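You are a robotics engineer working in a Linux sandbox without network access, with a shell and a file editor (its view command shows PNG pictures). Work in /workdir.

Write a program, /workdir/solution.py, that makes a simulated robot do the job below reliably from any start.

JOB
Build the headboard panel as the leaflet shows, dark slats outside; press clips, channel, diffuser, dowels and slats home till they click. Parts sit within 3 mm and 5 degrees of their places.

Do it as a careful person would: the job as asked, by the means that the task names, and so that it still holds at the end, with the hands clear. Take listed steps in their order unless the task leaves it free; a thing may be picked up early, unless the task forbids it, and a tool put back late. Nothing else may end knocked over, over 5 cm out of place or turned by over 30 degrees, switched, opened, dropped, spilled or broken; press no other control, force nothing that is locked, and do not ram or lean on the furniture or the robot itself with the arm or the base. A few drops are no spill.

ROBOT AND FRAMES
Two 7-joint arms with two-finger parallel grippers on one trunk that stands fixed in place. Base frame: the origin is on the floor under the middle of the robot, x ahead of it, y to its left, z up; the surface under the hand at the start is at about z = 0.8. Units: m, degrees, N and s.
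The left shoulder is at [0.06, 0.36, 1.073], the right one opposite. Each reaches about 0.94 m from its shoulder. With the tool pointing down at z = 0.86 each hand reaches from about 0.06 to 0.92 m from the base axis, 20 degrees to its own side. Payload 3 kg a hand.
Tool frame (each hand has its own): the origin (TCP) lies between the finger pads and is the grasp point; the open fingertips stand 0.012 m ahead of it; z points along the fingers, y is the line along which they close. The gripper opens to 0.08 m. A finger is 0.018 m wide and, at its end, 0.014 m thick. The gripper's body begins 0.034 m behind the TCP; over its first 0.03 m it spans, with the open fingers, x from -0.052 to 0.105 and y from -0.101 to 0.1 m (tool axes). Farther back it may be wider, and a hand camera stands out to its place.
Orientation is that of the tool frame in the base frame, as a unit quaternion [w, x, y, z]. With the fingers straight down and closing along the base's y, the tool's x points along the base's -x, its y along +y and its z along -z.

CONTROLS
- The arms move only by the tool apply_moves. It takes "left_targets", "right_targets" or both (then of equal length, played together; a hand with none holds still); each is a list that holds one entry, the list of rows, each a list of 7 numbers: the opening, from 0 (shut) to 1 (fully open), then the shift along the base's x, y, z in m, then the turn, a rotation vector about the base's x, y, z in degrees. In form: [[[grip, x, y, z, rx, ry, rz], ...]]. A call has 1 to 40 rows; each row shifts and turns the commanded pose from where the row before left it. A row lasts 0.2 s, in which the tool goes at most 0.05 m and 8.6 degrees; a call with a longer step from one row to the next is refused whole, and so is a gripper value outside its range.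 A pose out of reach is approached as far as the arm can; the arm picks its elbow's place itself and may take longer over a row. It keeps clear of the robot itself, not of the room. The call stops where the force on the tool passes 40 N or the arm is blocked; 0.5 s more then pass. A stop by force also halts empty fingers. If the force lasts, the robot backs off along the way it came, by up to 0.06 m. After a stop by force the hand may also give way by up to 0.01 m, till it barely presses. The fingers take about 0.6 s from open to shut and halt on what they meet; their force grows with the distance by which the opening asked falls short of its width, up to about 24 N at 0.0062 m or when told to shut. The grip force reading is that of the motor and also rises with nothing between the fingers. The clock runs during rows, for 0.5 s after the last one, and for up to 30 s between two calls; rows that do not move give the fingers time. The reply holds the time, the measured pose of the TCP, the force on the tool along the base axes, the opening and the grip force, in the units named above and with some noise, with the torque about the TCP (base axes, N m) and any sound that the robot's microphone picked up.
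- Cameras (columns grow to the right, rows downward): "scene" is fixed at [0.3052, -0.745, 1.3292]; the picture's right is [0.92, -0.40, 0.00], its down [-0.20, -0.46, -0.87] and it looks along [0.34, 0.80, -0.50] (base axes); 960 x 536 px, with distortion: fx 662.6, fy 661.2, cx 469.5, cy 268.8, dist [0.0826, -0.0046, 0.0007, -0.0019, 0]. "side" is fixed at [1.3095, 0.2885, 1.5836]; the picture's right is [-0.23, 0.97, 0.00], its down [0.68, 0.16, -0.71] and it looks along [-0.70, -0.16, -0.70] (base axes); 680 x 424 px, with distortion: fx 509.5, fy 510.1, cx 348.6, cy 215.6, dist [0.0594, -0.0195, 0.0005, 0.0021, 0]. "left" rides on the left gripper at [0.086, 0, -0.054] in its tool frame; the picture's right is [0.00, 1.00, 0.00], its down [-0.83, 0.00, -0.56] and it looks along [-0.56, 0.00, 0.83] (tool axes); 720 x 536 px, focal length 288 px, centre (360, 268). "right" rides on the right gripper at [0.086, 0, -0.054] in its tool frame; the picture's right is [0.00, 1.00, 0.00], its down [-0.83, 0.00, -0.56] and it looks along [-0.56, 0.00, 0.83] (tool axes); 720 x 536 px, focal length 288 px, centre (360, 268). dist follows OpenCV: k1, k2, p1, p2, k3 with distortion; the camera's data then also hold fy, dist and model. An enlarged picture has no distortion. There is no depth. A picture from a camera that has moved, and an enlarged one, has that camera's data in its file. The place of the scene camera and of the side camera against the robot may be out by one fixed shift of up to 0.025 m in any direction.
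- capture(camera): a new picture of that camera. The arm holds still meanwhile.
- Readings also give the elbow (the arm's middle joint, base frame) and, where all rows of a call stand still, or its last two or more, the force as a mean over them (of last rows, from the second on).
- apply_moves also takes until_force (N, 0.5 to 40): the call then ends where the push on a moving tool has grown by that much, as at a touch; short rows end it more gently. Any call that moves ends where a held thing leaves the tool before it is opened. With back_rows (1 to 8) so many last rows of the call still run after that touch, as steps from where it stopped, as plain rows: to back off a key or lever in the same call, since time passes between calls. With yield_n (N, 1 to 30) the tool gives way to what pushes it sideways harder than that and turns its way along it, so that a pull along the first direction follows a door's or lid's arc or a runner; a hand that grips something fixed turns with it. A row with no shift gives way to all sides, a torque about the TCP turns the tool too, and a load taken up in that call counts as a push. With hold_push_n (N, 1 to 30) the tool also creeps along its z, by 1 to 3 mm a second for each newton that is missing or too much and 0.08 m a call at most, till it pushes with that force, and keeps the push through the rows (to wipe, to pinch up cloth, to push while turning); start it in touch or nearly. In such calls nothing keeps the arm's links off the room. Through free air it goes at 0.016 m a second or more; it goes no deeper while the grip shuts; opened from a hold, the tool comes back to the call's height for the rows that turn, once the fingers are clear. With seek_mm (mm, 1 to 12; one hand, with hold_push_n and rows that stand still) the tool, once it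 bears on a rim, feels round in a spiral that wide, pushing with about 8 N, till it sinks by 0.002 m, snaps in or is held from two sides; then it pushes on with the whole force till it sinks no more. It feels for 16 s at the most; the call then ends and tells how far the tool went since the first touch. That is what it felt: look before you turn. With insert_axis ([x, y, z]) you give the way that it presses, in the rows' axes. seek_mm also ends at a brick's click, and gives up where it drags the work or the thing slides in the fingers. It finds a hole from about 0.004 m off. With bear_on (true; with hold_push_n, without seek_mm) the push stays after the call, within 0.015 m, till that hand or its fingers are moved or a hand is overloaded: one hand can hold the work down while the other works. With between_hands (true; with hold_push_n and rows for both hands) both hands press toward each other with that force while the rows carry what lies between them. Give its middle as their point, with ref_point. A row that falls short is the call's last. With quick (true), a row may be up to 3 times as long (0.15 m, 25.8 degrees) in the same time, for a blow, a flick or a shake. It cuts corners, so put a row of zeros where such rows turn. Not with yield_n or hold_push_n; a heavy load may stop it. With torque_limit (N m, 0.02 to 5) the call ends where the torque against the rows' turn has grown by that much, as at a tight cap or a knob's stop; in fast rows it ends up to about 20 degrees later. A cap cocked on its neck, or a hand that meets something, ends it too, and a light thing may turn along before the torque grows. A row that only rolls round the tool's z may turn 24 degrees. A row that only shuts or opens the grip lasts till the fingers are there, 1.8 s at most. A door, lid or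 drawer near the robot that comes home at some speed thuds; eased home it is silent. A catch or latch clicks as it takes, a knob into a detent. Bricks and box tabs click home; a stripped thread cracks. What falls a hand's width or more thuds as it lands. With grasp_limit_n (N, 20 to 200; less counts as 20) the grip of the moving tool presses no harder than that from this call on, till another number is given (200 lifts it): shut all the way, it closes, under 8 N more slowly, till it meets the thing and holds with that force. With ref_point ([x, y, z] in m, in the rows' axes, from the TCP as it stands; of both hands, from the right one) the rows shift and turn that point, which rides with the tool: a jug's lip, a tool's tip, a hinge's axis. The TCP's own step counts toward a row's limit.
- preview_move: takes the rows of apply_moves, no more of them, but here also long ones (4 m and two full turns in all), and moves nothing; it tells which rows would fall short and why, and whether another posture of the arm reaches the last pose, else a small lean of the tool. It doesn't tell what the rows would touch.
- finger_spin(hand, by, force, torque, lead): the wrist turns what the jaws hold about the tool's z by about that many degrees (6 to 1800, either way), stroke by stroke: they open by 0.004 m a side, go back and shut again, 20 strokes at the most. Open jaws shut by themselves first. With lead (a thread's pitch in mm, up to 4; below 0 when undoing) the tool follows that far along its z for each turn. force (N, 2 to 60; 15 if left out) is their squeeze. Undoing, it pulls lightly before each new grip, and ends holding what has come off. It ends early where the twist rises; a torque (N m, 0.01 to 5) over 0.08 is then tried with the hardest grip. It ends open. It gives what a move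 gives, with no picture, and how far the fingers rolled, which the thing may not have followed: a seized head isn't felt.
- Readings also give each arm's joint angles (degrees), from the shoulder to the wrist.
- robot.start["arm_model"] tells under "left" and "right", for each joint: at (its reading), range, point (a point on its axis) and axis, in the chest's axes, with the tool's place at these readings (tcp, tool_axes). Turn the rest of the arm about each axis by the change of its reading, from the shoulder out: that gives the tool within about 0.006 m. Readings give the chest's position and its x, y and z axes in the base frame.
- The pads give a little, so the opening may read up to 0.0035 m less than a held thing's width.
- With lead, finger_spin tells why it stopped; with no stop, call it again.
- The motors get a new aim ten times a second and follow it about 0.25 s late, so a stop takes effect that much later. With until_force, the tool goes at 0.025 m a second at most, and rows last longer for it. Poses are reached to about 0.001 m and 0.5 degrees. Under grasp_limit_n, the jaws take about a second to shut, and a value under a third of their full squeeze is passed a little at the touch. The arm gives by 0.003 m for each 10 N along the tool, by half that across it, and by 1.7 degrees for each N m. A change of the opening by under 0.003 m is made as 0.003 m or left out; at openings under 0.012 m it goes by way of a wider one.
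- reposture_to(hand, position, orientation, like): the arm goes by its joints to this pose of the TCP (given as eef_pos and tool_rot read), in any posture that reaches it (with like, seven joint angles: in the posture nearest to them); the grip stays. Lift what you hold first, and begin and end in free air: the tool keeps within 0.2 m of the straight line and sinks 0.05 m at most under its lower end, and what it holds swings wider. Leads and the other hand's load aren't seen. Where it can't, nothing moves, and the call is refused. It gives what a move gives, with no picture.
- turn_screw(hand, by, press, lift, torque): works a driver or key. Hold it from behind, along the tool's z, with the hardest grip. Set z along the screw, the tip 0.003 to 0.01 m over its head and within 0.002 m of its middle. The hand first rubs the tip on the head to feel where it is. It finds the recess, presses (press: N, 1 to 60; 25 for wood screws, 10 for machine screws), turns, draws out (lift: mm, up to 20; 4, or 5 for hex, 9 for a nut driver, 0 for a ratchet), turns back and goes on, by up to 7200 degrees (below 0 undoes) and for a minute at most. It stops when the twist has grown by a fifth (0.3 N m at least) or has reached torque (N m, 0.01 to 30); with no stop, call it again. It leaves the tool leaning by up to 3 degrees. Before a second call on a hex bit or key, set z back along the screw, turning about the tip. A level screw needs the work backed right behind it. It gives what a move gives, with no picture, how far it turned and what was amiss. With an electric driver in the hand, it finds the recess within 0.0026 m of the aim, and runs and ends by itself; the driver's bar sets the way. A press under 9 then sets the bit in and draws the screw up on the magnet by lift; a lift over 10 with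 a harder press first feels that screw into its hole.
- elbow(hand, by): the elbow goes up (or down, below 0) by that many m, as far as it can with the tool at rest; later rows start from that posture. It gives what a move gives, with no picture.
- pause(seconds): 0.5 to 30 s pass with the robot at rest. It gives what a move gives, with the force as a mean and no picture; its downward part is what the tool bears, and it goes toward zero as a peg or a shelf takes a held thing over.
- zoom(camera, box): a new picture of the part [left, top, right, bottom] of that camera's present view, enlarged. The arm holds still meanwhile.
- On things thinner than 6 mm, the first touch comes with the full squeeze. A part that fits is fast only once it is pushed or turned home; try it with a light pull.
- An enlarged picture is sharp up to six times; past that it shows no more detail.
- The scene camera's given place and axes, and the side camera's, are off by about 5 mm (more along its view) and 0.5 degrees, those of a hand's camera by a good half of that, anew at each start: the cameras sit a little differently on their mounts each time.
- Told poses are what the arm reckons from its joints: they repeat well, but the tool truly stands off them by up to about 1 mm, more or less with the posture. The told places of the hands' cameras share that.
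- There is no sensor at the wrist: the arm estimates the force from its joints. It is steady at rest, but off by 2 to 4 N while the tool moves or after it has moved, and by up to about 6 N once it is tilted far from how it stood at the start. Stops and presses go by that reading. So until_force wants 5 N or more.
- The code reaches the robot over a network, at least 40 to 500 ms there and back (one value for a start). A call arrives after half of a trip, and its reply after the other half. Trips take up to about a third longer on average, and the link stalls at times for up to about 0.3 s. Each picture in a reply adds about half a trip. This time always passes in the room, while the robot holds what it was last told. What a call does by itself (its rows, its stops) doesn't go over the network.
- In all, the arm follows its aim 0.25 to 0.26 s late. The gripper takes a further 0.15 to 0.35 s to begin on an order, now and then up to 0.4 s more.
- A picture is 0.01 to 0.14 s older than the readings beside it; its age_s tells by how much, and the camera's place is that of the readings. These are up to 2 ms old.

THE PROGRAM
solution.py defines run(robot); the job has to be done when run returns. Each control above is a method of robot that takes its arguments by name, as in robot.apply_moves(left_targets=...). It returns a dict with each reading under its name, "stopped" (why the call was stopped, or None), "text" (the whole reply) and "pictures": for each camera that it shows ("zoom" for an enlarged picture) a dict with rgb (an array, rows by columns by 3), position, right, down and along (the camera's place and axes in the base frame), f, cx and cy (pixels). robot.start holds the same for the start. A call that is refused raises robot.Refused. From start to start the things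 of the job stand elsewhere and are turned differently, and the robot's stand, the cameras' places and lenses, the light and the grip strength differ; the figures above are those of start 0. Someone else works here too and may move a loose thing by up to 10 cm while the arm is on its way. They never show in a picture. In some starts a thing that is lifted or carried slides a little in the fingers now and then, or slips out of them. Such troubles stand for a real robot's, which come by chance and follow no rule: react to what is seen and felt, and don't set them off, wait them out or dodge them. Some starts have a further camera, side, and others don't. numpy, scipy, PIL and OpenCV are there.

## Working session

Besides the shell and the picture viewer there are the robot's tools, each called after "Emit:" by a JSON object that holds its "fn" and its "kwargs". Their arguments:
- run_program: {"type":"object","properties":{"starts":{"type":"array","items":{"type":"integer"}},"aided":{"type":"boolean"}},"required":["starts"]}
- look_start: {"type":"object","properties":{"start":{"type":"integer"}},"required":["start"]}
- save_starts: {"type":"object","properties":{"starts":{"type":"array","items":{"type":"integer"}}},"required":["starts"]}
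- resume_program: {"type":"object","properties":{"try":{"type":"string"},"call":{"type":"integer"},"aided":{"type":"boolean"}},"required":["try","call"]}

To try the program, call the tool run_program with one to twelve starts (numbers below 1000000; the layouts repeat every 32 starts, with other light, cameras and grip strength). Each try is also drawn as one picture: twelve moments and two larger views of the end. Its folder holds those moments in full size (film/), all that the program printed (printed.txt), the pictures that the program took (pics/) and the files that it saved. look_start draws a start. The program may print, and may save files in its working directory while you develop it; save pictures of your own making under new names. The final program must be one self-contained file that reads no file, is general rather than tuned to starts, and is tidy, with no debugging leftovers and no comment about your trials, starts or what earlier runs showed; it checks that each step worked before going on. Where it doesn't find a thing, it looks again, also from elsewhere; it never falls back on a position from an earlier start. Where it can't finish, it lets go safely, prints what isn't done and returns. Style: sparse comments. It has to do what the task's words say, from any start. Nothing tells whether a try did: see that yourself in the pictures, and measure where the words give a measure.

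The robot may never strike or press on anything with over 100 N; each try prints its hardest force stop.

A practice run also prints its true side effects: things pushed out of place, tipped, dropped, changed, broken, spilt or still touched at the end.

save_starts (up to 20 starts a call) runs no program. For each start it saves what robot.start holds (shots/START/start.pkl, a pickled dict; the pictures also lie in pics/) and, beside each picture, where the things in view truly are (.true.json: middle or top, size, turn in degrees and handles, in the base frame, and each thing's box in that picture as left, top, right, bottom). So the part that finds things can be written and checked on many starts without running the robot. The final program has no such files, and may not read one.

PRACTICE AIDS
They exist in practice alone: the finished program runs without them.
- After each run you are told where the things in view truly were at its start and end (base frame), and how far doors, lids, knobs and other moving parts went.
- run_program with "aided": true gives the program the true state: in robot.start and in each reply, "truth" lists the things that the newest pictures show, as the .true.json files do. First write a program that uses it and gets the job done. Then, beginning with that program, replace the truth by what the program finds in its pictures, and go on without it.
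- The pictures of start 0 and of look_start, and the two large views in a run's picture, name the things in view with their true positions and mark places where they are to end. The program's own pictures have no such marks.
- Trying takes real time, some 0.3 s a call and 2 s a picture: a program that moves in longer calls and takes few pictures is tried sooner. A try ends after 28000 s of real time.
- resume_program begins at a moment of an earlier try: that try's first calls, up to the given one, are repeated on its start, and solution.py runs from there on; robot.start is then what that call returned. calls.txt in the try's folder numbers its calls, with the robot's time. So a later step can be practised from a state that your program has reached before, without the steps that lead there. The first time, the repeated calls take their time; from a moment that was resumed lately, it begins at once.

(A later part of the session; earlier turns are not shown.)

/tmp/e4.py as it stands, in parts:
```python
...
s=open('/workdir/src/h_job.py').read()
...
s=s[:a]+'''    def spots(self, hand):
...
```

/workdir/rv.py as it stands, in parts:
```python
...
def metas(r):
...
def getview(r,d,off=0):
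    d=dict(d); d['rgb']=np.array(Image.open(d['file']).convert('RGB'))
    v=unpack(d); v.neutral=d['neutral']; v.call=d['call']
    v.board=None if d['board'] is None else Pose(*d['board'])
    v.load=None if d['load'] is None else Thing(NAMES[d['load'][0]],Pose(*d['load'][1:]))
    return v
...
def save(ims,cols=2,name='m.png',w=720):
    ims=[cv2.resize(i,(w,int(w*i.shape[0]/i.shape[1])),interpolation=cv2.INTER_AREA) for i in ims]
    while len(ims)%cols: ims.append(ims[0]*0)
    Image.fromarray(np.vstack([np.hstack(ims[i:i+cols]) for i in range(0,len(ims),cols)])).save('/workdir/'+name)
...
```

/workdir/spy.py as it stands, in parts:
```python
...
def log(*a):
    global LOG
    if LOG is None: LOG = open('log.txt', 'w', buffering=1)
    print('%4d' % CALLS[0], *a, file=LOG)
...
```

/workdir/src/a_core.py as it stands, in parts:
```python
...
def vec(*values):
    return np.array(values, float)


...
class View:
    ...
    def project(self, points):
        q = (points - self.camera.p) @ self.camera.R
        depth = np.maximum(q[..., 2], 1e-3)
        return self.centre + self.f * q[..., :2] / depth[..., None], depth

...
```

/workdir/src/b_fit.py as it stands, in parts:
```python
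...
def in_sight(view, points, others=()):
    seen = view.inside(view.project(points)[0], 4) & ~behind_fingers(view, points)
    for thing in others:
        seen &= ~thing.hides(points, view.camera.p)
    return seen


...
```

Emit:
{"fn": "run_program", "kwargs": {"starts": [161,163,168,169,173,174,175,164]}}

```text
start 161: the program ran to its end; ended at 5460 s after 2426 calls; force stops 0; side effects: none; picture: runs/025_start161/film.png
truly, at the start (base frame, m): oak edge rail middle [0.69, -0.395, 0.82], turned 0.0 degrees; oak edge rail middle [0.67, -0.458, 0.82], turned -172.0 degrees; yellow diode bar middle [0.753, -0.286, 0.813], turned 89.0 degrees; steel channel clip middle [0.543, -0.225, 0.817], turned 19.0 degrees; steel channel clip middle [0.594, -0.293, 0.817], turned 58.0 degrees; aluminium light channel middle [0.795, -0.231, 0.816], turned 80.0 degrees; opal diffuser middle [0.725, -0.339, 0.815], turned -90.0 degrees; slat dowel middle [0.607, 0.33, 0.814], turned 10.0 degrees; slat dowel middle [0.652, 0.312, 0.814], turned -46.0 degrees; slat dowel middle [0.622, 0.421, 0.805], turned 105.0 degrees; slat dowel middle [0.548, 0.359, 0.814], turned 38.0 degrees; slat dowel middle [0.523, 0.27, 0.805], turned -145.0 degrees; slat dowel middle [0.542, 0.098, 0.814], turned -74.0 degrees; slat dowel middle [0.609, 0.239, 0.814], turned -14.0 degrees; slat dowel middle [0.597, 0.154, 0.814], turned 10.0 degrees; pale oak slat middle [0.786, 0.31, 0.818], turned -83.0 degrees
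truly, at the end (base frame, m): oak edge rail middle [0.683, -0.049, 0.838], turned 93.0 degrees; oak edge rail middle [0.671, -0.458, 0.82], turned -172.0 degrees; yellow diode bar middle [0.754, -0.286, 0.813], turned 89.0 degrees; steel channel clip middle [0.636, -0.049, 0.835], turned -90.0 degrees; steel channel clip middle [0.746, -0.049, 0.835], turned 90.0 degrees; aluminium light channel middle [0.709, -0.031, 0.836], turned 50.0 degrees; opal diffuser middle [0.726, -0.339, 0.815], turned -90.0 degrees; slat dowel middle [0.632, -0.101, 0.83], turned -15.0 degrees; slat dowel middle [0.752, -0.101, 0.831], turned -17.0 degrees; slat dowel middle [0.751, -0.153, 0.831], turned -1.0 degrees; slat dowel middle [0.688, -0.081, 0.854], turned -1.0 degrees; slat dowel middle [0.632, -0.153, 0.83], turned 1.0 degrees; slat dowel middle [0.752, 0.055, 0.83], turned 15.0 degrees; slat dowel middle [0.632, 0.003, 0.83], turned 15.0 degrees; slat dowel middle [0.639, 0.05, 0.832], turned -1.0 degrees; pale oak slat middle [0.787, 0.31, 0.818], turned -83.0 degrees
FAILED rail the rail is not seen well in the hand
FAILED channel the channel is not where it was
FAILED dowel DEV LIMIT
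The panel is assembled.

start 163: the program ran to its end; ended at 4213 s after 1751 calls; force stops 0; side effects: none; picture: runs/025_start163/film.png
truly, at the start (base frame, m): oak edge rail middle [0.69, -0.245, 0.82], turned 0.0 degrees; oak edge rail middle [0.69, -0.3, 0.82], turned 0.0 degrees; yellow diode bar middle [0.725, -0.137, 0.813], turned -90.0 degrees; steel channel clip middle [0.532, -0.027, 0.814], turned 62.0 degrees; steel channel clip middle [0.582, -0.134, 0.817], turned -87.0 degrees; aluminium light channel middle [0.725, -0.085, 0.816], turned -90.0 degrees; opal diffuser middle [0.725, -0.189, 0.815], turned -90.0 degrees; slat dowel middle [0.822, 0.402, 0.814], turned 57.0 degrees; slat dowel middle [0.701, 0.422, 0.814], turned -21.0 degrees; slat dowel middle [0.673, 0.418, 0.814], turned -78.0 degrees; slat dowel middle [0.779, 0.575, 0.805], turned -106.0 degrees; slat dowel middle [0.609, 0.309, 0.814], turned 55.0 degrees; slat dowel middle [0.525, 0.291, 0.805], turned 143.0 degrees; slat dowel middle [0.644, 0.389, 0.814], turned 88.0 degrees; slat dowel middle [0.523, 0.47, 0.805], turned 130.0 degrees; pale oak slat middle [0.643, 0.565, 0.816], turned -9.0 degrees
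truly, at the end (base frame, m): oak edge rail middle [0.676, -0.117, 0.828], turned 3.0 degrees; oak edge rail middle [0.583, 0.101, 0.838], turned 90.0 degrees; yellow diode bar middle [0.725, -0.137, 0.813], turned -90.0 degrees; steel channel clip middle [0.636, 0.1, 0.835], turned -90.0 degrees; steel channel clip middle [0.58, -0.123, 0.817], turned -87.0 degrees; aluminium light channel middle [0.725, -0.085, 0.816], turned -90.0 degrees; opal diffuser middle [0.725, -0.189, 0.815], turned -90.0 degrees; slat dowel middle [0.631, 0.048, 0.831], turned -15.0 degrees; slat dowel middle [0.631, -0.004, 0.83], turned -15.0 degrees; slat dowel middle [0.631, 0.152, 0.83], turned -15.0 degrees; slat dowel middle [0.631, 0.204, 0.83], turned 61.0 degrees; slat dowel middle [0.751, 0.048, 0.831], turned 15.0 degrees; slat dowel middle [0.751, 0.152, 0.83], turned -80.0 degrees; slat dowel middle [0.751, -0.004, 0.83], turned 15.0 degrees; slat dowel middle [0.751, 0.204, 0.83], turned -165.0 degrees; pale oak slat middle [0.691, 0.152, 0.836], turned -90.0 degrees
FAILED rail the rail is not where it was
FAILED clip no clip is found that can be gripped
The panel is assembled.

start 168: the program ran to its end; ended at 5779 s after 2856 calls; force stops 18, the hardest at 50 N; side effects: none; picture: runs/025_start168/film.png
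truly, at the start (base frame, m): oak edge rail middle [0.64, -0.395, 0.82], turned 0.0 degrees; oak edge rail middle [0.691, -0.45, 0.82], turned 179.0 degrees; yellow diode bar middle [0.709, -0.297, 0.813], turned 85.0 degrees; steel channel clip middle [0.51, -0.445, 0.817], turned 63.0 degrees; steel channel clip middle [0.542, -0.324, 0.817], turned -136.0 degrees; aluminium light channel middle [0.675, -0.235, 0.816], turned -90.0 degrees; opal diffuser middle [0.675, -0.339, 0.815], turned -90.0 degrees; slat dowel middle [0.713, 0.403, 0.805], turned -118.0 degrees; slat dowel middle [0.512, 0.429, 0.805], turned -146.0 degrees; slat dowel middle [0.595, 0.41, 0.805], turned 132.0 degrees; slat dowel middle [0.647, 0.415, 0.805], turned 0.0 degrees; slat dowel middle [0.474, 0.207, 0.805], turned -61.0 degrees; slat dowel middle [0.47, 0.182, 0.805], turned 115.0 degrees; slat dowel middle [0.466, 0.221, 0.805], turned 115.0 degrees; slat dowel middle [0.482, 0.015, 0.805], turned -169.0 degrees; pale oak slat middle [0.675, 0.335, 0.818], turned -90.0 degrees
truly, at the end (base frame, m): oak edge rail middle [0.557, 0.006, 0.838], turned 85.0 degrees; oak edge rail middle [0.75, -0.051, 0.838], turned -90.0 degrees; yellow diode bar middle [0.71, -0.297, 0.813], turned 85.0 degrees; steel channel clip middle [0.696, -0.051, 0.835], turned 90.0 degrees; steel channel clip middle [0.586, -0.051, 0.835], turned -90.0 degrees; aluminium light channel middle [0.669, -0.195, 0.818], turned -91.0 degrees; opal diffuser middle [0.676, -0.339, 0.815], turned -90.0 degrees; slat dowel middle [0.581, 0.001, 0.83], turned 161.0 degrees; slat dowel middle [0.701, -0.155, 0.83], turned 1.0 degrees; slat dowel middle [0.581, -0.103, 0.83], turned 43.0 degrees; slat dowel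 middle [0.581, -0.155, 0.83], turned -75.0 degrees; slat dowel middle [0.702, 0.053, 0.83], turned 13.0 degrees; slat dowel middle [0.582, 0.053, 0.83], turned -105.0 degrees; slat dowel middle [0.702, 0.001, 0.831], turned -160.0 degrees; slat dowel middle [0.701, -0.103, 0.831], turned -168.0 degrees; pale oak slat middle [0.643, -0.006, 0.848], turned -84.0 degrees
FAILED channel the channel is not where it was
One pale slat is in its place and was pressed hard, but no click was heard.
FAILED pale slat the pale slat does not sit in its place
One dark slat is in its place and was pressed hard, but no click was heard.
FAILED dark slat DEV LIMIT
The panel is assembled.

start 169: the program ran to its end; ended at 3848 s after 1680 calls; force stops 0; side effects: none; picture: runs/025_start169/film.png
truly, at the start (base frame, m): oak edge rail middle [0.69, -0.395, 0.82], turned 0.0 degrees; oak edge rail middle [0.69, -0.45, 0.82], turned 0.0 degrees; yellow diode bar middle [0.725, -0.265, 0.813], turned -89.0 degrees; steel channel clip middle [0.545, -0.232, 0.817], turned -65.0 degrees; steel channel clip middle [0.55, -0.3, 0.817], turned 58.0 degrees; aluminium light channel middle [0.725, -0.235, 0.816], turned -90.0 degrees; opal diffuser middle [0.725, -0.339, 0.815], turned -90.0 degrees; slat dowel middle [0.6, 0.428, 0.805], turned 78.0 degrees; slat dowel middle [0.818, 0.426, 0.805], turned 96.0 degrees; slat dowel middle [0.635, 0.374, 0.814], turned -99.0 degrees; slat dowel middle [0.556, 0.352, 0.814], turned -1.0 degrees; slat dowel middle [0.544, 0.156, 0.814], turned 38.0 degrees; slat dowel middle [0.519, 0.331, 0.805], turned -79.0 degrees; slat dowel middle [0.53, 0.191, 0.805], turned 173.0 degrees; slat dowel middle [0.517, -0.078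, 0.805], turned -117.0 degrees; pale oak slat middle [0.725, 0.335, 0.818], turned -90.0 degrees
truly, at the end (base frame, m): oak edge rail middle [0.692, -0.399, 0.82], turned 0.0 degrees; oak edge rail middle [0.688, -0.432, 0.82], turned 4.0 degrees; yellow diode bar middle [0.69, -0.054, 0.837], turned -90.0 degrees; steel channel clip middle [0.746, -0.055, 0.835], turned -91.0 degrees; steel channel clip middle [0.636, -0.054, 0.835], turned 90.0 degrees; aluminium light channel middle [0.691, -0.055, 0.839], turned -90.0 degrees; opal diffuser middle [0.69, -0.076, 0.833], turned -90.0 degrees; slat dowel middle [0.631, -0.158, 0.83], turned -137.0 degrees; slat dowel middle [0.632, 0.05, 0.83], turned -119.0 degrees; slat dowel middle [0.751, -0.107, 0.83], turned 15.0 degrees; slat dowel middle [0.632, -0.002, 0.831], turned 15.0 degrees; slat dowel middle [0.752, 0.049, 0.83], turned -16.0 degrees; slat dowel middle [0.751, -0.159, 0.831], turned 14.0 degrees; slat dowel middle [0.631, -0.106, 0.83], turned 74.0 degrees; slat dowel middle [0.703, -0.071, 0.845], turned -91.0 degrees; pale oak slat middle [0.726, 0.331, 0.818], turned -90.0 degrees
FAILED rail no rail is found that can be gripped
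FAILED diffuser no diffuser is found that can be gripped
FAILED dowel DEV LIMIT
The panel is assembled.

start 173: the program ran to its end; ended at 2845 s after 1475 calls; force stops 0; side effects: none; picture: runs/025_start173/film.png
truly, at the start (base frame, m): oak edge rail middle [0.64, -0.295, 0.82], turned 0.0 degrees; oak edge rail middle [0.605, -0.383, 0.82], turned 157.0 degrees; yellow diode bar middle [0.675, -0.187, 0.813], turned -90.0 degrees; steel channel clip middle [0.518, -0.11, 0.817], turned -48.0 degrees; steel channel clip middle [0.502, -0.238, 0.817], turned 19.0 degrees; aluminium light channel middle [0.675, -0.135, 0.816], turned -90.0 degrees; opal diffuser middle [0.675, -0.239, 0.815], turned -90.0 degrees; slat dowel middle [0.576, 0.518, 0.805], turned -17.0 degrees; slat dowel middle [0.47, 0.458, 0.805], turned 148.0 degrees; slat dowel middle [0.611, 0.478, 0.814], turned -20.0 degrees; slat dowel middle [0.47, 0.345, 0.805], turned -170.0 degrees; slat dowel middle [0.55, 0.211, 0.814], turned -15.0 degrees; slat dowel middle [0.497, 0.319, 0.814], turned -16.0 degrees; slat dowel middle [0.465, 0.254, 0.805], turned 131.0 degrees; slat dowel middle [0.499, 0.215, 0.814], turned -32.0 degrees; pale oak slat middle [0.822, 0.545, 0.814], turned 17.0 degrees
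truly, at the end (base frame, m): oak edge rail middle [0.533, 0.05, 0.838], turned 90.0 degrees; oak edge rail middle [0.749, 0.05, 0.838], turned 90.0 degrees; yellow diode bar middle [0.657, -0.083, 0.817], turned -90.0 degrees; steel channel clip middle [0.586, 0.05, 0.835], turned -90.0 degrees; steel channel clip middle [0.696, 0.05, 0.835], turned 90.0 degrees; aluminium light channel middle [0.641, 0.05, 0.839], turned -90.0 degrees; opal diffuser middle [0.675, -0.239, 0.815], turned -90.0 degrees; slat dowel middle [0.581, -0.002, 0.83], turned -11.0 degrees; slat dowel middle [0.581, -0.054, 0.83], turned -165.0 degrees; slat dowel middle [0.701, -0.054, 0.829], turned 109.0 degrees; slat dowel middle [0.581, 0.102, 0.83], turned 164.0 degrees; slat dowel middle [0.55, 0.211, 0.814], turned -15.0 degrees; slat dowel middle [0.581, 0.154, 0.83], turned 15.0 degrees; slat dowel middle [0.701, 0.154, 0.83], turned -76.0 degrees; slat dowel middle [0.701, -0.002, 0.831], turned 75.0 degrees; pale oak slat middle [0.822, 0.545, 0.814], turned 17.0 degrees
FAILED diode bar no diode bar is found that can be gripped
FAILED dowel DEV LIMIT
The panel is assembled.

start 174: the program ran to its end; ended at 4139 s after 2180 calls; force stops 0; side effects: none; picture: runs/025_start174/film.png
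truly, at the start (base frame, m): oak edge rail middle [0.64, -0.395, 0.82], turned 0.0 degrees; oak edge rail middle [0.64, -0.45, 0.82], turned 0.0 degrees; yellow diode bar middle [0.675, -0.287, 0.813], turned -90.0 degrees; steel channel clip middle [0.506, -0.263, 0.817], turned 120.0 degrees; steel channel clip middle [0.503, -0.341, 0.817], turned 39.0 degrees; aluminium light channel middle [0.675, -0.235, 0.816], turned -90.0 degrees; opal diffuser middle [0.675, -0.339, 0.815], turned -90.0 degrees; slat dowel middle [0.601, 0.427, 0.805], turned -38.0 degrees; slat dowel middle [0.733, 0.416, 0.805], turned -134.0 degrees; slat dowel middle [0.484, 0.386, 0.805], turned 108.0 degrees; slat dowel middle [0.722, 0.302, 0.814], turned -86.0 degrees; slat dowel middle [0.55, 0.2, 0.814], turned 23.0 degrees; slat dowel middle [0.502, 0.053, 0.814], turned 15.0 degrees; slat dowel middle [0.48, 0.045, 0.805], turned -178.0 degrees; slat dowel middle [0.559, 0.101, 0.814], turned -87.0 degrees; pale oak slat middle [0.675, 0.335, 0.818], turned -90.0 degrees
truly, at the end (base frame, m): oak edge rail middle [0.817, -0.044, 0.811], turned 92.0 degrees; oak edge rail middle [0.749, -0.05, 0.838], turned 90.0 degrees; yellow diode bar middle [0.641, -0.05, 0.837], turned -91.0 degrees; steel channel clip middle [0.586, -0.05, 0.835], turned -90.0 degrees; steel channel clip middle [0.696, -0.05, 0.835], turned 90.0 degrees; aluminium light channel middle [0.641, -0.05, 0.839], turned -90.0 degrees; opal diffuser middle [0.641, -0.05, 0.85], turned -90.0 degrees; slat dowel middle [0.701, -0.154, 0.83], turned 0.0 degrees; slat dowel middle [0.581, -0.154, 0.83], turned 3.0 degrees; slat dowel middle [0.581, -0.102, 0.83], turned -164.0 degrees; slat dowel middle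 [0.581, 0.054, 0.83], turned -72.0 degrees; slat dowel middle [0.701, 0.054, 0.83], turned 15.0 degrees; slat dowel middle [0.701, 0.002, 0.831], turned -15.0 degrees; slat dowel middle [0.701, -0.102, 0.83], turned 135.0 degrees; slat dowel middle [0.581, 0.002, 0.83], turned -15.0 degrees; pale oak slat middle [0.669, 0.218, 0.818], turned 85.0 degrees
FAILED rail DEV LIMIT
FAILED pale slat something is in the way of the fingers at the pale slat
FAILED dark slat something is in the way of the fingers at the dark slat
The panel is assembled.

start 175: the program ran to its end; ended at 2841 s after 1394 calls; force stops 0; side effects: none; picture: runs/025_start175/film.png
truly, at the start (base frame, m): oak edge rail middle [0.64, -0.295, 0.82], turned 0.0 degrees; oak edge rail middle [0.64, -0.35, 0.82], turned 0.0 degrees; yellow diode bar middle [0.675, -0.187, 0.813], turned -90.0 degrees; steel channel clip middle [0.503, -0.133, 0.817], turned -91.0 degrees; steel channel clip middle [0.51, -0.235, 0.817], turned 27.0 degrees; aluminium light channel middle [0.675, -0.135, 0.816], turned -90.0 degrees; opal diffuser middle [0.675, -0.239, 0.815], turned -90.0 degrees; slat dowel middle [0.512, 0.518, 0.805], turned 122.0 degrees; slat dowel middle [0.577, 0.513, 0.805], turned 153.0 degrees; slat dowel middle [0.493, 0.416, 0.814], turned 156.0 degrees; slat dowel middle [0.579, 0.461, 0.814], turned -20.0 degrees; slat dowel middle [0.536, 0.191, 0.814], turned -91.0 degrees; slat dowel middle [0.472, 0.415, 0.805], turned -148.0 degrees; slat dowel middle [0.477, 0.191, 0.805], turned 172.0 degrees; slat dowel middle [0.499, 0.022, 0.814], turned -115.0 degrees; pale oak slat middle [0.744, 0.51, 0.809], turned 89.0 degrees
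truly, at the end (base frame, m): oak edge rail middle [0.532, 0.049, 0.838], turned 91.0 degrees; oak edge rail middle [0.748, 0.05, 0.838], turned 90.0 degrees; yellow diode bar middle [0.675, -0.187, 0.813], turned -90.0 degrees; steel channel clip middle [0.695, 0.05, 0.835], turned -90.0 degrees; steel channel clip middle [0.629, -0.098, 0.817], turned 65.0 degrees; aluminium light channel middle [0.675, -0.135, 0.816], turned -90.0 degrees; opal diffuser middle [0.675, -0.239, 0.815], turned -90.0 degrees; slat dowel middle [0.581, -0.054, 0.83], turned -96.0 degrees; slat dowel middle [0.581, -0.002, 0.83], turned -1.0 degrees; slat dowel middle [0.701, -0.054, 0.83], turned -15.0 degrees; slat dowel middle [0.58, 0.102, 0.831], turned 16.0 degrees; slat dowel middle [0.536, 0.191, 0.814], turned -91.0 degrees; slat dowel middle [0.58, 0.154, 0.83], turned 103.0 degrees; slat dowel middle [0.701, -0.002, 0.83], turned -17.0 degrees; slat dowel middle [0.7, 0.154, 0.83], turned 16.0 degrees; pale oak slat middle [0.744, 0.51, 0.809], turned 89.0 degrees
FAILED clip DEV LIMIT
FAILED dowel DEV LIMIT
The panel is assembled.

start 164: the program ran to its end; ended at 3205 s after 1413 calls; force stops 0; side effects: none; picture: runs/025_start164/film.png
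truly, at the start (base frame, m): oak edge rail middle [0.69, -0.445, 0.82], turned 0.0 degrees; oak edge rail middle [0.69, -0.5, 0.82], turned 0.0 degrees; yellow diode bar middle [0.734, -0.321, 0.813], turned 90.0 degrees; steel channel clip middle [0.534, -0.314, 0.815], turned -133.0 degrees; steel channel clip middle [0.577, -0.391, 0.817], turned 128.0 degrees; aluminium light channel middle [0.725, -0.285, 0.816], turned -90.0 degrees; opal diffuser middle [0.725, -0.389, 0.815], turned -90.0 degrees; slat dowel middle [0.544, 0.306, 0.814], turned 4.0 degrees; slat dowel middle [0.693, 0.364, 0.805], turned 54.0 degrees; slat dowel middle [0.665, 0.376, 0.805], turned 165.0 degrees; slat dowel middle [0.52, 0.292, 0.805], turned -40.0 degrees; slat dowel middle [0.525, -0.116, 0.805], turned -145.0 degrees; slat dowel middle [0.61, 0.133, 0.814], turned -9.0 degrees; slat dowel middle [0.53, 0.096, 0.81], turned 150.0 degrees; slat dowel middle [0.528, 0.232, 0.805], turned 7.0 degrees; pale oak slat middle [0.725, 0.285, 0.818], turned -90.0 degrees
truly, at the end (base frame, m): oak edge rail middle [0.798, -0.099, 0.838], turned 90.0 degrees; oak edge rail middle [0.583, -0.099, 0.838], turned 90.0 degrees; yellow diode bar middle [0.69, -0.099, 0.837], turned 90.0 degrees; steel channel clip middle [0.636, -0.099, 0.835], turned -90.0 degrees; steel channel clip middle [0.746, -0.099, 0.835], turned 90.0 degrees; aluminium light channel middle [0.691, -0.099, 0.839], turned -90.0 degrees; opal diffuser middle [0.691, -0.099, 0.85], turned -90.0 degrees; slat dowel middle [0.751, -0.203, 0.83], turned -15.0 degrees; slat dowel middle [0.665, -0.106, 0.871], turned 161.0 degrees; slat dowel middle [0.631, -0.203, 0.83], turned -19.0 degrees; slat dowel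 middle [0.751, -0.151, 0.83], turned 75.0 degrees; slat dowel middle [0.525, -0.116, 0.805], turned -145.0 degrees; slat dowel middle [0.631, -0.151, 0.83], turned -15.0 degrees; slat dowel middle [0.751, -0.047, 0.831], turned -2.0 degrees; slat dowel middle [0.631, -0.047, 0.83], turned 18.0 degrees; pale oak slat middle [0.725, 0.285, 0.818], turned -90.0 degrees
FAILED dowel DEV LIMIT
The panel is assembled.
```

```bash
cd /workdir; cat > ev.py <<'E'
import sys,re,glob
for d in sorted(glob.glob('/workdir/runs/%s*'%sys.argv[1])):
    print('==',d.split('/')[-1]); out=[]; last=None
    for l in open(d+'/log.txt'):
        c=l[:5].strip(); t=l[5:].strip()
        if t.startswith('DROP'): out.append('\n  %s DROP %s:'%(c,t[5:].split(' row')[0]))
        elif t.startswith('TROUBLE'):
            t=t[8:]
            k=[v for a,v in (('slipped','slip'),('left the tool','SLIP'),('not where','notwhere'),('can be gripped','nogrip'),('not right','badgrip'),('in the way of the fingers','fingers'),('in the way','inway'),('not seen well','unseen'),('does not sit','notsit'),('come along','stuck'),('falls short','short'),('stopped','STOP')) if a in t]
            out.append(' %s:%s'%(c,k[0] if k else t[:30]))
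        elif t.startswith('FAILED'): out.append(' '+t+'\n ')
        elif t.startswith('--- advance'):
            k=t[12:].split(' cpu')[0]
            if k!=last and out and not out[-1].startswith(' ok') and 'FAILED' not in out[-1]: out.append(' ok@%s'%c)
            last=k
    print(''.join(out))
E
python3 ev.py 025
```

```text
== 025_start161

  84 DROP rail: 86:slip
  128 DROP rail: 130:slip 244:unseen 307:unseen 428:notwhere 484:unseen 630:unseen 756:notwhere 802:unseen FAILED rail
 
  857 DROP clip: 859:slip ok@921
  931 DROP channel: 933:slip 1103:fingers 1218:badgrip 1272:badgrip 1382:fingers 1508:notwhere 1546:notwhere 1598:fingers 1636:notwhere FAILED channel
  1769:notwhere 1809:fingers ok@1898
  1912 DROP dowel: 1914:slip 1956:fingers ok@2049 2057:fingers ok@2158 2232:fingers 2272:fingers 2313:fingers 2367:badgrip 2420:notwhere FAILED dowel
 
== 025_start163

  112 DROP rail: 114:slip 151:notwhere 188:notwhere 239:notwhere 276:notwhere 330:badgrip 368:notwhere 419:notwhere 456:notwhere FAILED rail
  498:notwhere 532:nogrip 577:nogrip 621:nogrip 666:nogrip 711:nogrip 755:nogrip 799:nogrip 845:nogrip FAILED clip
 
  859 DROP dowel: 861:slip ok@942
  1128 DROP dowel: 1130:slip ok@1235
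  1332 DROP dowel: 1334:slip ok@1424
  1541 DROP pale slat: 1543:slip ok@1603
  1614 DROP dark slat: 1616:slip ok@1673
  1685 DROP dark slat: 1687:slip
== 025_start164

  84 DROP rail: 86:slip
  129 DROP rail: 131:slip ok@192
  229 DROP clip: 231:slip ok@295
  351 DROP channel: 353:slip ok@416
  426 DROP diode bar: 428:slip 470:badgrip ok@524
  535 DROP diffuser: 537:slip ok@605
  614 DROP dowel: 616:slip
  677 DROP dowel: 679:slip
  743 DROP dowel: 745:slip ok@840 1043:SLIP ok@1126 1204:notwhere 1241:nogrip 1278:nogrip 1327:nogrip 1360:nogrip 1408:nogrip FAILED dowel
 
== 025_start168

  84 DROP rail: 86:slip ok@147
  185 DROP rail: 187:slip 214:notsit 264:notwhere ok@481
  492 DROP clip: 494:slip ok@555
  594 DROP channel: 596:slip 629:nogrip 665:notwhere 711:nogrip 744:nogrip 788:nogrip 825:notwhere 870:nogrip 907:notwhere FAILED channel
 
  922 DROP dowel: 924:slip
  968 DROP dowel: 970:slip 1010:fingers ok@1115
  1258 DROP dowel: 1260:slip 1269:notsit ok@1340 1423:SLIP ok@1511 1759:notsit 1870:notsit 1970:notsit 2027:stuck 2083:stuck 2139:stuck 2198:SLIP 2254:stuck 2359:notsit FAILED pale slat
 
  2378 DROP dark slat: 2380:slip
  2423 DROP dark slat: 2425:slip ok@2528 2528:nogrip 2591:notwhere 2628:notwhere 2673:nogrip 2719:nogrip 2763:nogrip 2807:nogrip 2852:nogrip FAILED dark slat
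 
== 025_start169

  84 DROP rail: 86:slip 119:nogrip 152:nogrip 197:nogrip 229:nogrip 274:nogrip 306:nogrip 351:nogrip 384:nogrip FAILED rail
 
  515 DROP diffuser: 517:slip 526:notsit 571:nogrip 615:nogrip 648:nogrip 693:nogrip 725:nogrip 769:nogrip 803:nogrip FAILED diffuser
 
  817 DROP dowel: 819:slip 865:it found no way there; nothing ok@958
  969 DROP dowel: 971:slip
  1014 DROP dowel: 1016:slip ok@1101 1436:notwhere 1481:badgrip 1530:badgrip 1583:nogrip 1624:notwhere 1674:nogrip FAILED dowel
 
== 025_start173

  111 DROP rail: 113:slip
  156 DROP rail: 158:slip ok@234
  329 DROP diode bar: 331:slip 364:nogrip 397:nogrip 442:nogrip 474:nogrip 518:nogrip 552:nogrip 596:nogrip 628:nogrip FAILED diode bar
 
  742 DROP dowel: 744:slip
  788 DROP dowel: 790:slip ok@893
  1169 DROP dowel: 1171:slip ok@1253 1253:nogrip 1286:nogrip 1318:nogrip 1362:nogrip 1394:nogrip 1438:nogrip 1471:nogrip FAILED dowel
 
== 025_start174

  84 DROP rail: 86:slip 141:SLIP 150:notsit
  205 DROP rail: 207:slip ok@266 266:nogrip 299:nogrip 332:nogrip 376:nogrip 409:nogrip 454:nogrip FAILED rail
 
  466 DROP clip: 468:slip ok@525
  615 DROP diffuser: 617:slip ok@691
  817 DROP dowel: 819:slip ok@907 1003:SLIP ok@1075
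  1085 DROP dowel: 1087:slip 1130:SLIP ok@1216
  1308 DROP dowel: 1310:slip ok@1400
  1412 DROP pale slat: 1414:slip
  1457 DROP pale slat: 1459:slip 1511:fingers 1566:fingers 1606:fingers 1659:fingers 1699:fingers 1755:fingers 1795:fingers FAILED pale slat
  1808:fingers
  1851 DROP dark slat: 1853:slip 1894:fingers 1946:fingers 1987:fingers 2040:fingers 2081:fingers 2133:fingers 2175:fingers FAILED dark slat
 
== 025_start175

  113 DROP rail: 115:slip
  174 DROP rail: 176:slip ok@247 253:notwhere
  296 DROP clip: 298:slip ok@358 358:nogrip 391:nogrip 423:nogrip 469:nogrip 501:nogrip 545:nogrip 578:nogrip 623:nogrip FAILED clip
  703:SLIP ok@796 917:SLIP
  983 DROP dowel: 985:slip 994:notsit ok@1075 1205:nogrip 1238:nogrip 1270:nogrip 1314:nogrip 1346:nogrip 1390:nogrip FAILED dowel
 
```

```bash
cd /workdir && cat > crop.py <<'E'
from rv import *
def near_view(r,call,p,half=.14,n=20,rank=0):
    """top-down-ish crop round base point p from the survey views before call"""
    M=[d for d in metas(r) if call-45<d['call']<=call and d['f']<300 and d['load'] is None][-n:]
    V=[getview(r,d) for d in M]; p=vec(*p)
    V=[v for v in V if in_sight(v,p[None])[0]]
    V.sort(key=lambda v:np.linalg.norm(v.project(p)[0]-[360,170]))
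    v=V[rank]; uv,d=v.project(p); h=half*v.f/d
    Mx=np.float32([[180/h,0,240-uv[0]*180/h],[0,180/h,180-uv[1]*180/h]])
    im=cv2.warpAffine(v.rgb,Mx,(480,360),flags=cv2.INTER_CUBIC)
    cv2.putText(im,'%s@%d'%(r[-3:],v.call),(5,18),0,.6,(255,0,255),2); return im
E
python3 -c "
from crop import *
L=[('025_start161',240,(.683,-.049,.838)),('025_start163',147,(.676,-.117,.828)),('025_start168',629,(.669,-.195,.818)),('025_start169',119,(.69,-.42,.82)),
('025_start169',571,(.69,-.076,.833)),('025_start173',364,(.657,-.083,.817)),('025_start174',299,(.817,-.044,.811)),('025_start175',391,(.629,-.098,.817)),
('025_start164',1241,(.6,-.11,.83)),('025_start173',1286,(.55,.211,.814)),('025_start174',1500,(.669,.218,.818)),('025_start168',262,(.557,.006,.838))]
save([near_view(*a,half=.1) for a in L],cols=4,w=480)"
```

```text
(no output)
```

View /workdir/m.png

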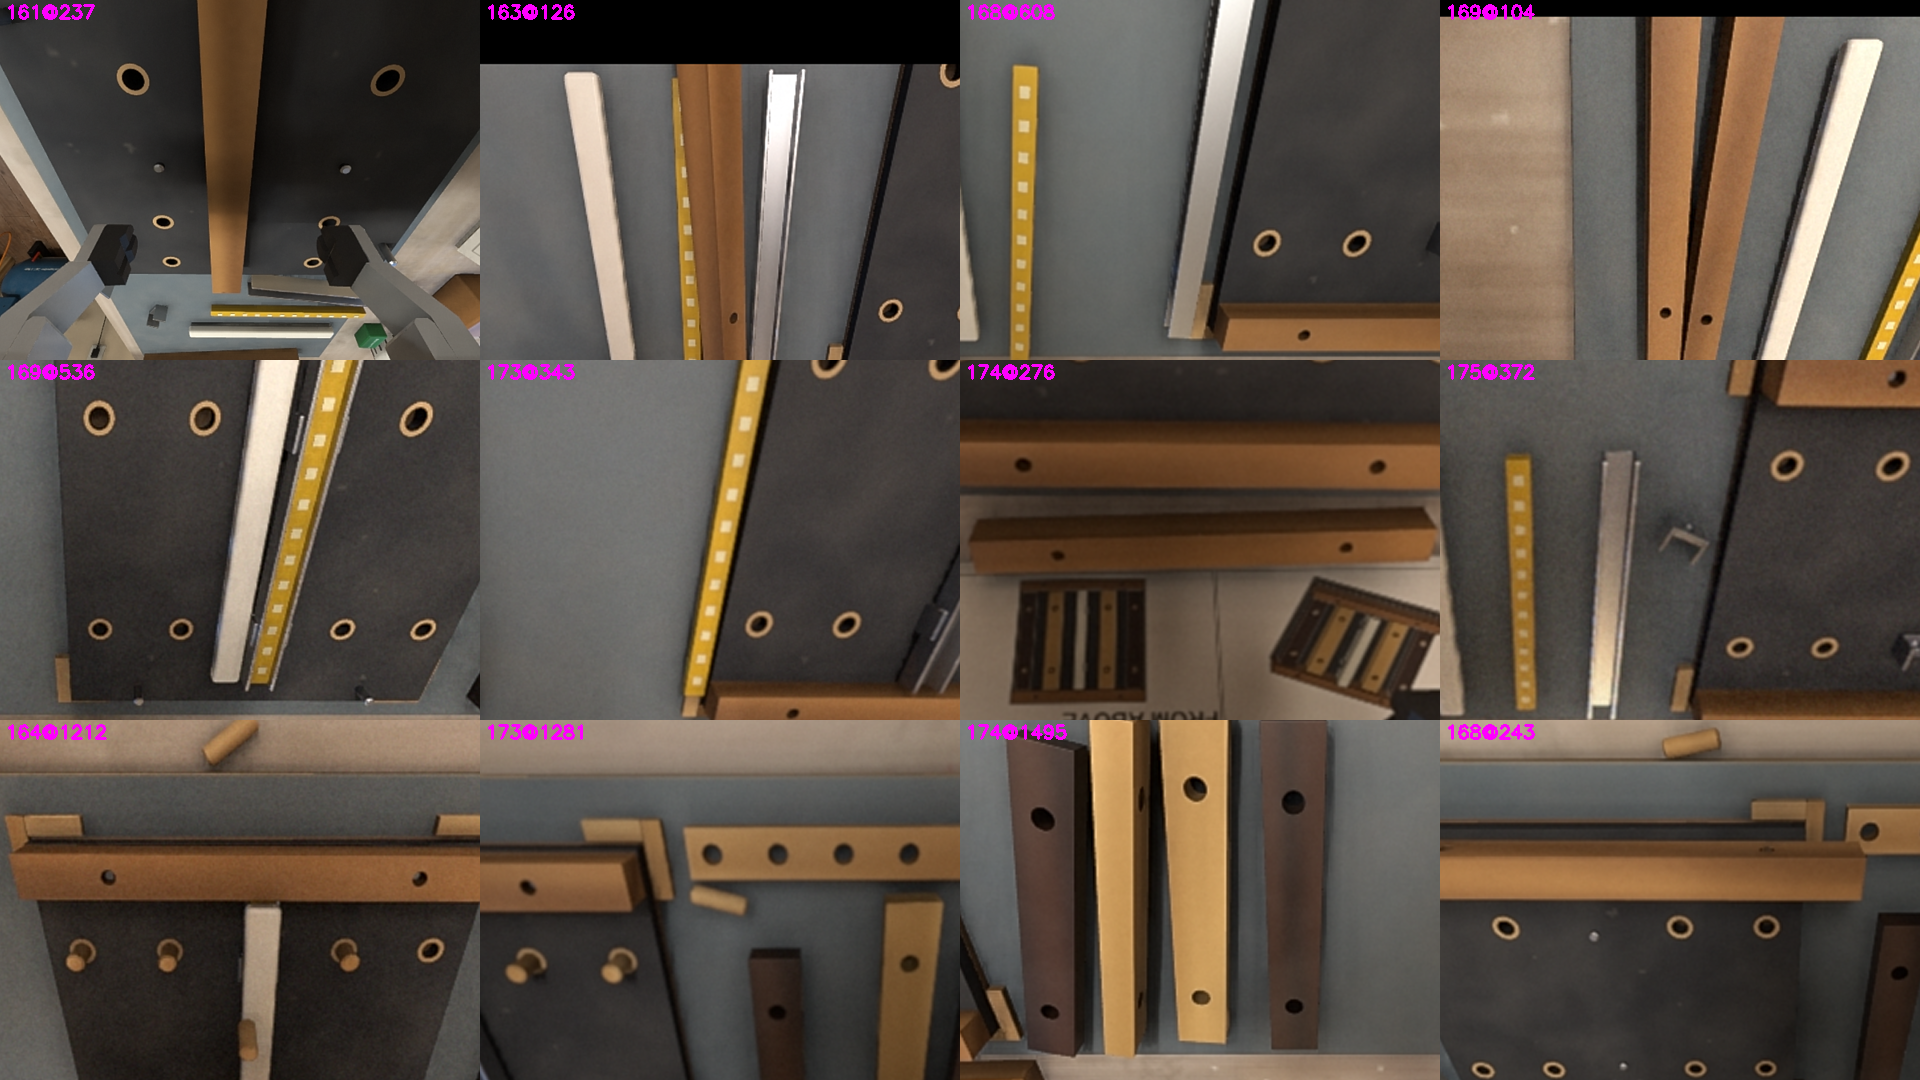

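```bash
cd /workdir && awk '$1>=180 && $1<=485' runs/025_start168/log.txt | grep -v survey | cut -c1-170 | head -70; for a in "175 391" "175 1238" "173 1286" "164 1241" "164 1327"; do set -- $a; grep "^ *$2 survey" runs/025_start$1/log.txt | grep -oE "\('(clip|dowel)[^)]*\)" | tr '\n' ' '; echo; done
```

```text
 180    hover [-0.7 -0.1 19.3] F [-0.2 -0.3 -0.1] w 21.8 snaps 0 
 181    touch [-1.1  0.1 15.7] F [-0.2  0.2  3. ] w 21.8 snaps 0 stopped in row 4 (right hand): the force on the tool changed
 182    dither [ 0.3  0.2 15.8] F [-0.7 -0.9  6.1] w 21.8 snaps 0 
 183    seek [ 0.1  3.2 15.8] F [-3.4 -1.1  6.9] w 21.8 snaps 0 
 185 DROP rail row 0 of 3
 187 TROUBLE the rail has slipped out
 194 board right  [ 0.2 -0.7  0.3] yaw 0.10 q 0.58
 194 placed rail gaps [-0.8  0.3 11.3 -1.1  0.2  7.2] worth 0.50 felt False
 197    top [-0.2 -0.2 15.1] [-3.6 -0.8 13.1] 0 
 200 board right  [ 0.2 -0.1  0.1] yaw 0.16 q 0.57
 200 placed rail gaps [-1.2 -0.4 10.7 -0.7 -0.4  7.8] worth 0.48 felt False
 203    top [ 0.2  1.1 15.3] [-1.3  0.6 21.8] 0 
 206 board right  [-0.2  0.4 -0.1] yaw 0.22 q 0.56
 206 placed rail gaps [-0.8  0.1 13.9 -1.  -0.   7.2] worth 0.48 felt False
 209    top [-0.2 -0.4 15.1] [-2.7 -1.4 36.5] 0 
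 212 board right  [ 0.2 -0.3  0. ] yaw 0.19 q 0.59
 212 placed rail gaps [ 0.3  0.6 -3.7  0.2  0.5  1.6] worth 0.37 felt False
 214 board right  [-0.1 -0.1  0.1] yaw 0.05 q 0.63
 214 placed rail gaps [ 0.9 -0.7  8.4  1.8 -0.7 10.1] worth 0.42 felt False
 214 TROUBLE the rail does not sit in its place
 222 board right  [ 0.2  0.3 -0.6] yaw 0.13 q 0.70
 243 board left  [ 0.4 -0.2 -0.6] yaw -0.08 q 0.70
 260 --- advance rail 1 cpu 153
 264 inspect left rail [-108.    26.3   26.9] yaw 89.6 rv [ 0.1 -0. ] moved 0.8 worth 0.49 last 0.39
 264 TROUBLE the rail is not where it was
 272 board right  [ 0.3  0.4 -0.3] yaw 0.10 q 0.70
 292 board left  [ 0.5  0.  -0.6] yaw -0.10 q 0.68
 309 --- advance rail 1 cpu 195
 313 inspect right rail [-107.8   25.6   27.3] yaw 89.8 rv [0.1 0.1] moved 5.2 worth 0.57 last 0.52
 313 plan right rail direct score 11.5 margin 5.0 opening 32.0 [-107.8   25.6   35.7] yaw 89.8 rv [0.1 0.1]
 316 picked right rail width 21.8 of 22.0 off [ 0.5 -0.3  0.6]
 320 held right rail [-0.3  0.   9. ] -> [19.  -0.1  9.1] turn [-0.  -0.1  0. ] worth 0.56
 320 board right  [0.5 0.  0. ] yaw 0.03 q 0.65
 328    hover [-0.6 -0.1 19.2] F [-0.7  1.1 -2.4] w 21.8 snaps 0 
 329    touch [ 0.   0.4 15.2] F [-0.2  0.8 -1.4] w 21.8 snaps 0 stopped in row 5 (right hand): the force on the tool changed
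 330    dither [ 0.4  0.5 15.2] F [0.4 1.  4.1] w 21.8 snaps 0 
 331    seek [-2.5  0.7 12.8] F [ 1.  -5.4  6. ] w 21.8 snaps 0 
 335 held right rail [19.  -0.1  9.1] -> [19.8 -0.1  6.5] turn [-0.1  0.1 -0.1] worth 0.58
 335 board right  [-0.2  0.1 -0.4] yaw 0.09 q 0.61
 343    hover [ 0.6 -0.1 19.4] F [-2.8  0.5 -1.3] w 21.8 snaps 0 
 344    touch [ 0.6 -0.  15.9] F [-1.   0.7  2. ] w 21.8 snaps 0 stopped in row 4 (right hand): the force on the tool changed
 345    dither [ 0.3 -0.  15.6] F [-2.9 -0.6  6.9] w 21.8 snaps 0 
 346    seek [-1.9 -0.5 14.7] F [ 0.9 -1.8  7.3] w 21.8 snaps 0 
 350 held right rail [19.8 -0.1  6.5] -> [21.2 -0.1  5.5] turn [ 0.1 -0.  -0. ] worth 0.59
 350 board right  [ 0.4  1.2 -0.3] yaw -0.10 q 0.68
 358    hover [-0.7  0.6 19.3] F [-1.6 -0.3 -2.1] w 21.8 snaps 0 
 359    touch [-0.5  0.6 16.2] F [-2.3 -0.1  0.6] w 21.8 snaps 0 stopped in row 4 (right hand): the force on the tool changed
 360    dither [ 0.3  0.5 16.2] F [-2.2  0.4  6.2] w 21.8 snaps 0 
 361    seek [-2.9  0.6 16.1] F [-0.5 -2.6  5.9] w 21.8 snaps 0 
 365 held right rail [21.2 -0.1  5.5] -> [21.1 -0.   5.5] turn [ 0.  -0.   0.1] worth 0.58
 365 board right  [-0.1 -0.6  0.1] yaw -0.07 q 0.62
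 373    hover [ 0.8 -0.2 18.7] F [-1.9  0.3 -1.3] w 21.8 snaps 0 
 374    touch [ 0.5 -0.1 15.9] F [-4.6  2.8  1.8] w 21.8 snaps 0 stopped in row 4 (right hand): the force on the tool changed
 375    dither [ 0.8 -0.1 15.9] F [-3.3  1.6  6.8] w 21.8 snaps 0 
 376    seek [-1.6 -0.2 15.9] F [-1.4 -2.9  7.5] w 21.8 snaps 0 
 378 set down right rail [-14.    0.8  11.2] yaw 90.0 rv [-0.  0.] tilt 0
 384 --- advance rail 1 cpu 198
 389 inspect right rail [-13.7  10.7  12.8] yaw 90.1 rv [-0.1 -1.4] moved 10.1 worth 0.55 last 0.56
 389 plan right rail direct score 16.5 margin 5.0 opening 32.0 [-13.7  10.5  21.2] yaw 90.1 rv [-0.1 -1.4]
 393 picked right rail width 21.8 of 22.0 off [-0.1  0.1  0. ]
 397 held right rail [ 0.1 -0.   8.4] -> [20.2  0.   9.6] turn [0.1 1.4 0.3] worth 0.56
 397 board right  [-0.  -0.4  0.4] yaw 0.04 q 0.71
 405    hover [-1.   0.1 18.9] F [-0.3  0.6 -1.3] w 21.8 snaps 0 
 406    touch [-1.2  0.5 15.7] F [-2.   1.3  1.5] w 21.8 snaps 0 stopped in row 4 (right hand): the force on the tool changed
 407    dither [-0.7  0.4 15.6] F [-2.1 -0.1  7.1] w 21.8 snaps 0 
 408    seek [-2.8  0.2 13.2] F [-0.6 -2.6  9. ] w 21.8 snaps 0 
 412 held right rail [20.2  0.   9.6] -> [23.7 -0.1  7. ] turn [ 0.1  0.2 -0.3] worth 0.51
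 412 board right  [-0.4  0.3  0.1] yaw 0.20 q 0.61
 417    hover [-0.4 -0.2 18.9] F [0.3 0.7 0.6] w 21.8 snaps 0 
 418    touch [-0.3 -0.2 15.3] F [-1.4  0.8  0. ] w 21.8 snaps 0 stopped in row 5 (right hand): the force on the tool changed
('dowel', -61, 411, -13, 0.87) ('dowel', -63, 463, -22, 0.83) ('dowel', -148, 366, -13, 0.82) ('dowel', -141, -27, -13, 0.81) ('dowel', -128, 468, -22, 0.81) ('dowel', -105, 142, -13, 0.81) ('dowel', -163, 141, -22, 0.8) ('dowel', -168, 365, -22, 0.77) ('clip', -11, -148, -11, 0.68) 
('dowel', -104, 142, -13, 0.79) ('clip', -11, -148, -11, 0.66) 
('dowel', -90, 161, -13, 0.8) 
```

```bash
cd /workdir && awk '$1>=455 && $1<=482' runs/025_start168/log.txt | grep -v survey | cut -c1-170 | tail -14; grep -E "^ *(1[12][0-9][0-9]) (survey|inspect|TROUBLE)" runs/025_start164/log.txt | sed -E "s/\('(rack|pale|dark)[^)]*\),? ?//g" | cut -c1-200;  grep -E " survey" runs/025_start164/log.txt | head -1 | grep -oE "\('dowel[^)]*\)" | tr '\n' ' '; echo; for r in 021_start77 021_start79 ; do grep -E " survey" runs/$r/log.txt | head -1 | grep -oE "\('dowel[^)]*\)" | tr '\n' ' '; echo; done; for r in 025_start173 025_start175 ; do grep -E " survey" runs/$r/log.txt | head -1 | grep -oE "\('dowel[^)]*\)" | tr '\n' ' '; echo; done
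```

```text
 458 --- advance rail 1 cpu 201
 463 inspect right rail [-13.8  -3.8  11.2] yaw 90.2 rv [ 0. -0.] moved 4.8 worth 0.53 last 0.49
 463 plan right rail direct score 16.5 margin 5.0 opening 32.0 [-13.8  -3.8  19.6] yaw 90.2 rv [ 0. -0.]
 466 picked right rail width 21.8 of 22.0 off [-0.1 -0.4  1.1]
 470 held right rail [-0.4 -0.   9.5] -> [18.8 -0.   9.4] turn [-0.1 -0.2 -0. ] worth 0.55
 470 board right  [-0.  -0.2  0.4] yaw -0.03 q 0.69
 473    hover [-0.3 -0.3 19.1] F [-0.3  0.9  2. ] w 21.8 snaps 0 
 474    touch [ 0.3 -0.5  8.9] F [-0.2 -0.8  0.3] w 21.8 snaps 0 stopped in row 9 (right hand): the force on the tool changed
 475    push 8 [0.2 0.1 8.7] F [ 0.  -1.5  7.5] w 21.8 snaps 0 
 481 board right  [ 0.1 -0.4 -0. ] yaw 0.01 q 0.60
 481 placed rail gaps [ 0.3  0.1  1.1 -0.6  0.1 -0.5] worth 0.45 felt False
 481 --- advance clip 2 cpu 202
1132 inspect left dowel [-162.7  331.7  -22. ] yaw 88.0 rv [0. 0.] moved 0.2 worth 0.89 last 0.87
1148 inspect left dowel [-47.6  89.5   5. ] yaw 89.9 rv [-0.  0.] moved 2.6 worth 0.90 last 0.89
1204 inspect left dowel [-159.9  335.4  -13.4] yaw 71.3 rv [73.4 47.1] moved 9.2 worth 0.06 last 0.08
1204 TROUBLE the dowel is not where it was
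1237 survey [('dowel', -165, -16, -22, 0.77), ('dowel', -127, 108, -2, 0.69)]
1241 inspect right dowel [-164.5  -16.   -21.8] yaw 124.8 rv [-0.  0.] moved 0.6 worth 0.87 last 0.85
1241 TROUBLE no dowel is found that can be gripped
1274 survey [('dowel', -165, -16, -22, 0.77)]
1278 inspect right dowel [-164.3  -15.9  -21.8] yaw 124.9 rv [0. 0.] moved 0.7 worth 0.87 last 0.86
1278 TROUBLE no dowel is found that can be gripped
('dowel', -146, 406, -13, 0.86) ('dowel', -25, 476, -22, 0.82) ('dowel', -80, 232, -13, 0.82) ('dowel', -163, 332, -22, 0.8) ('dowel', -161, 196, -18, 0.8) ('dowel', -165, -16, -22, 0.78) ('dowel', -170, 392, -22, 0.75) ('dowel', 3, 463, -22, 0.72) 
('dowel', -143, 269, -13, 0.84) ('dowel', -29, 428, -13, 0.84) ('dowel', -90, 161, -13, 0.83) ('dowel', -170, 295, -22, 0.82) ('dowel', -141, 166, -13, 0.81) ('dowel', -64, 468, -22, 0.81) ('dowel', -170, 408, -22, 0.79) ('dowel', -175, 204, -22, 0.78) 
('dowel', -60, 410, -13, 0.85) ('dowel', -62, 462, -22, 0.81) ('dowel', -140, -29, -13, 0.81) ('dowel', -146, 365, -13, 0.81) ('dowel', -162, 141, -22, 0.79) ('dowel', -127, 466, -22, 0.76) ('dowel', -104, 141, -13, 0.76) ('dowel', -167, 364, -22, 0.72) 
('dowel', -143, 269, -13, 0.84) ('dowel', -141, 165, -13, 0.82) ('dowel', -29, 428, -14, 0.81) ('dowel', -66, 468, -22, 0.81) ('dowel', -90, 161, -13, 0.8) ('dowel', -175, 203, -22, 0.77) ('dowel', -170, 295, -22, 0.77) ('dowel', -170, 408, -22, 0.75) 
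('dowel', -61, 411, -13, 0.87) ('dowel', -63, 463, -22, 0.83) ('dowel', -148, 366, -13, 0.83) ('dowel', -141, -28, -13, 0.82) ('dowel', -163, 141, -22, 0.82) ('dowel', -128, 467, -22, 0.81) ('dowel', -104, 142, -13, 0.81) ('dowel', -168, 365, -22, 0.77) 
```

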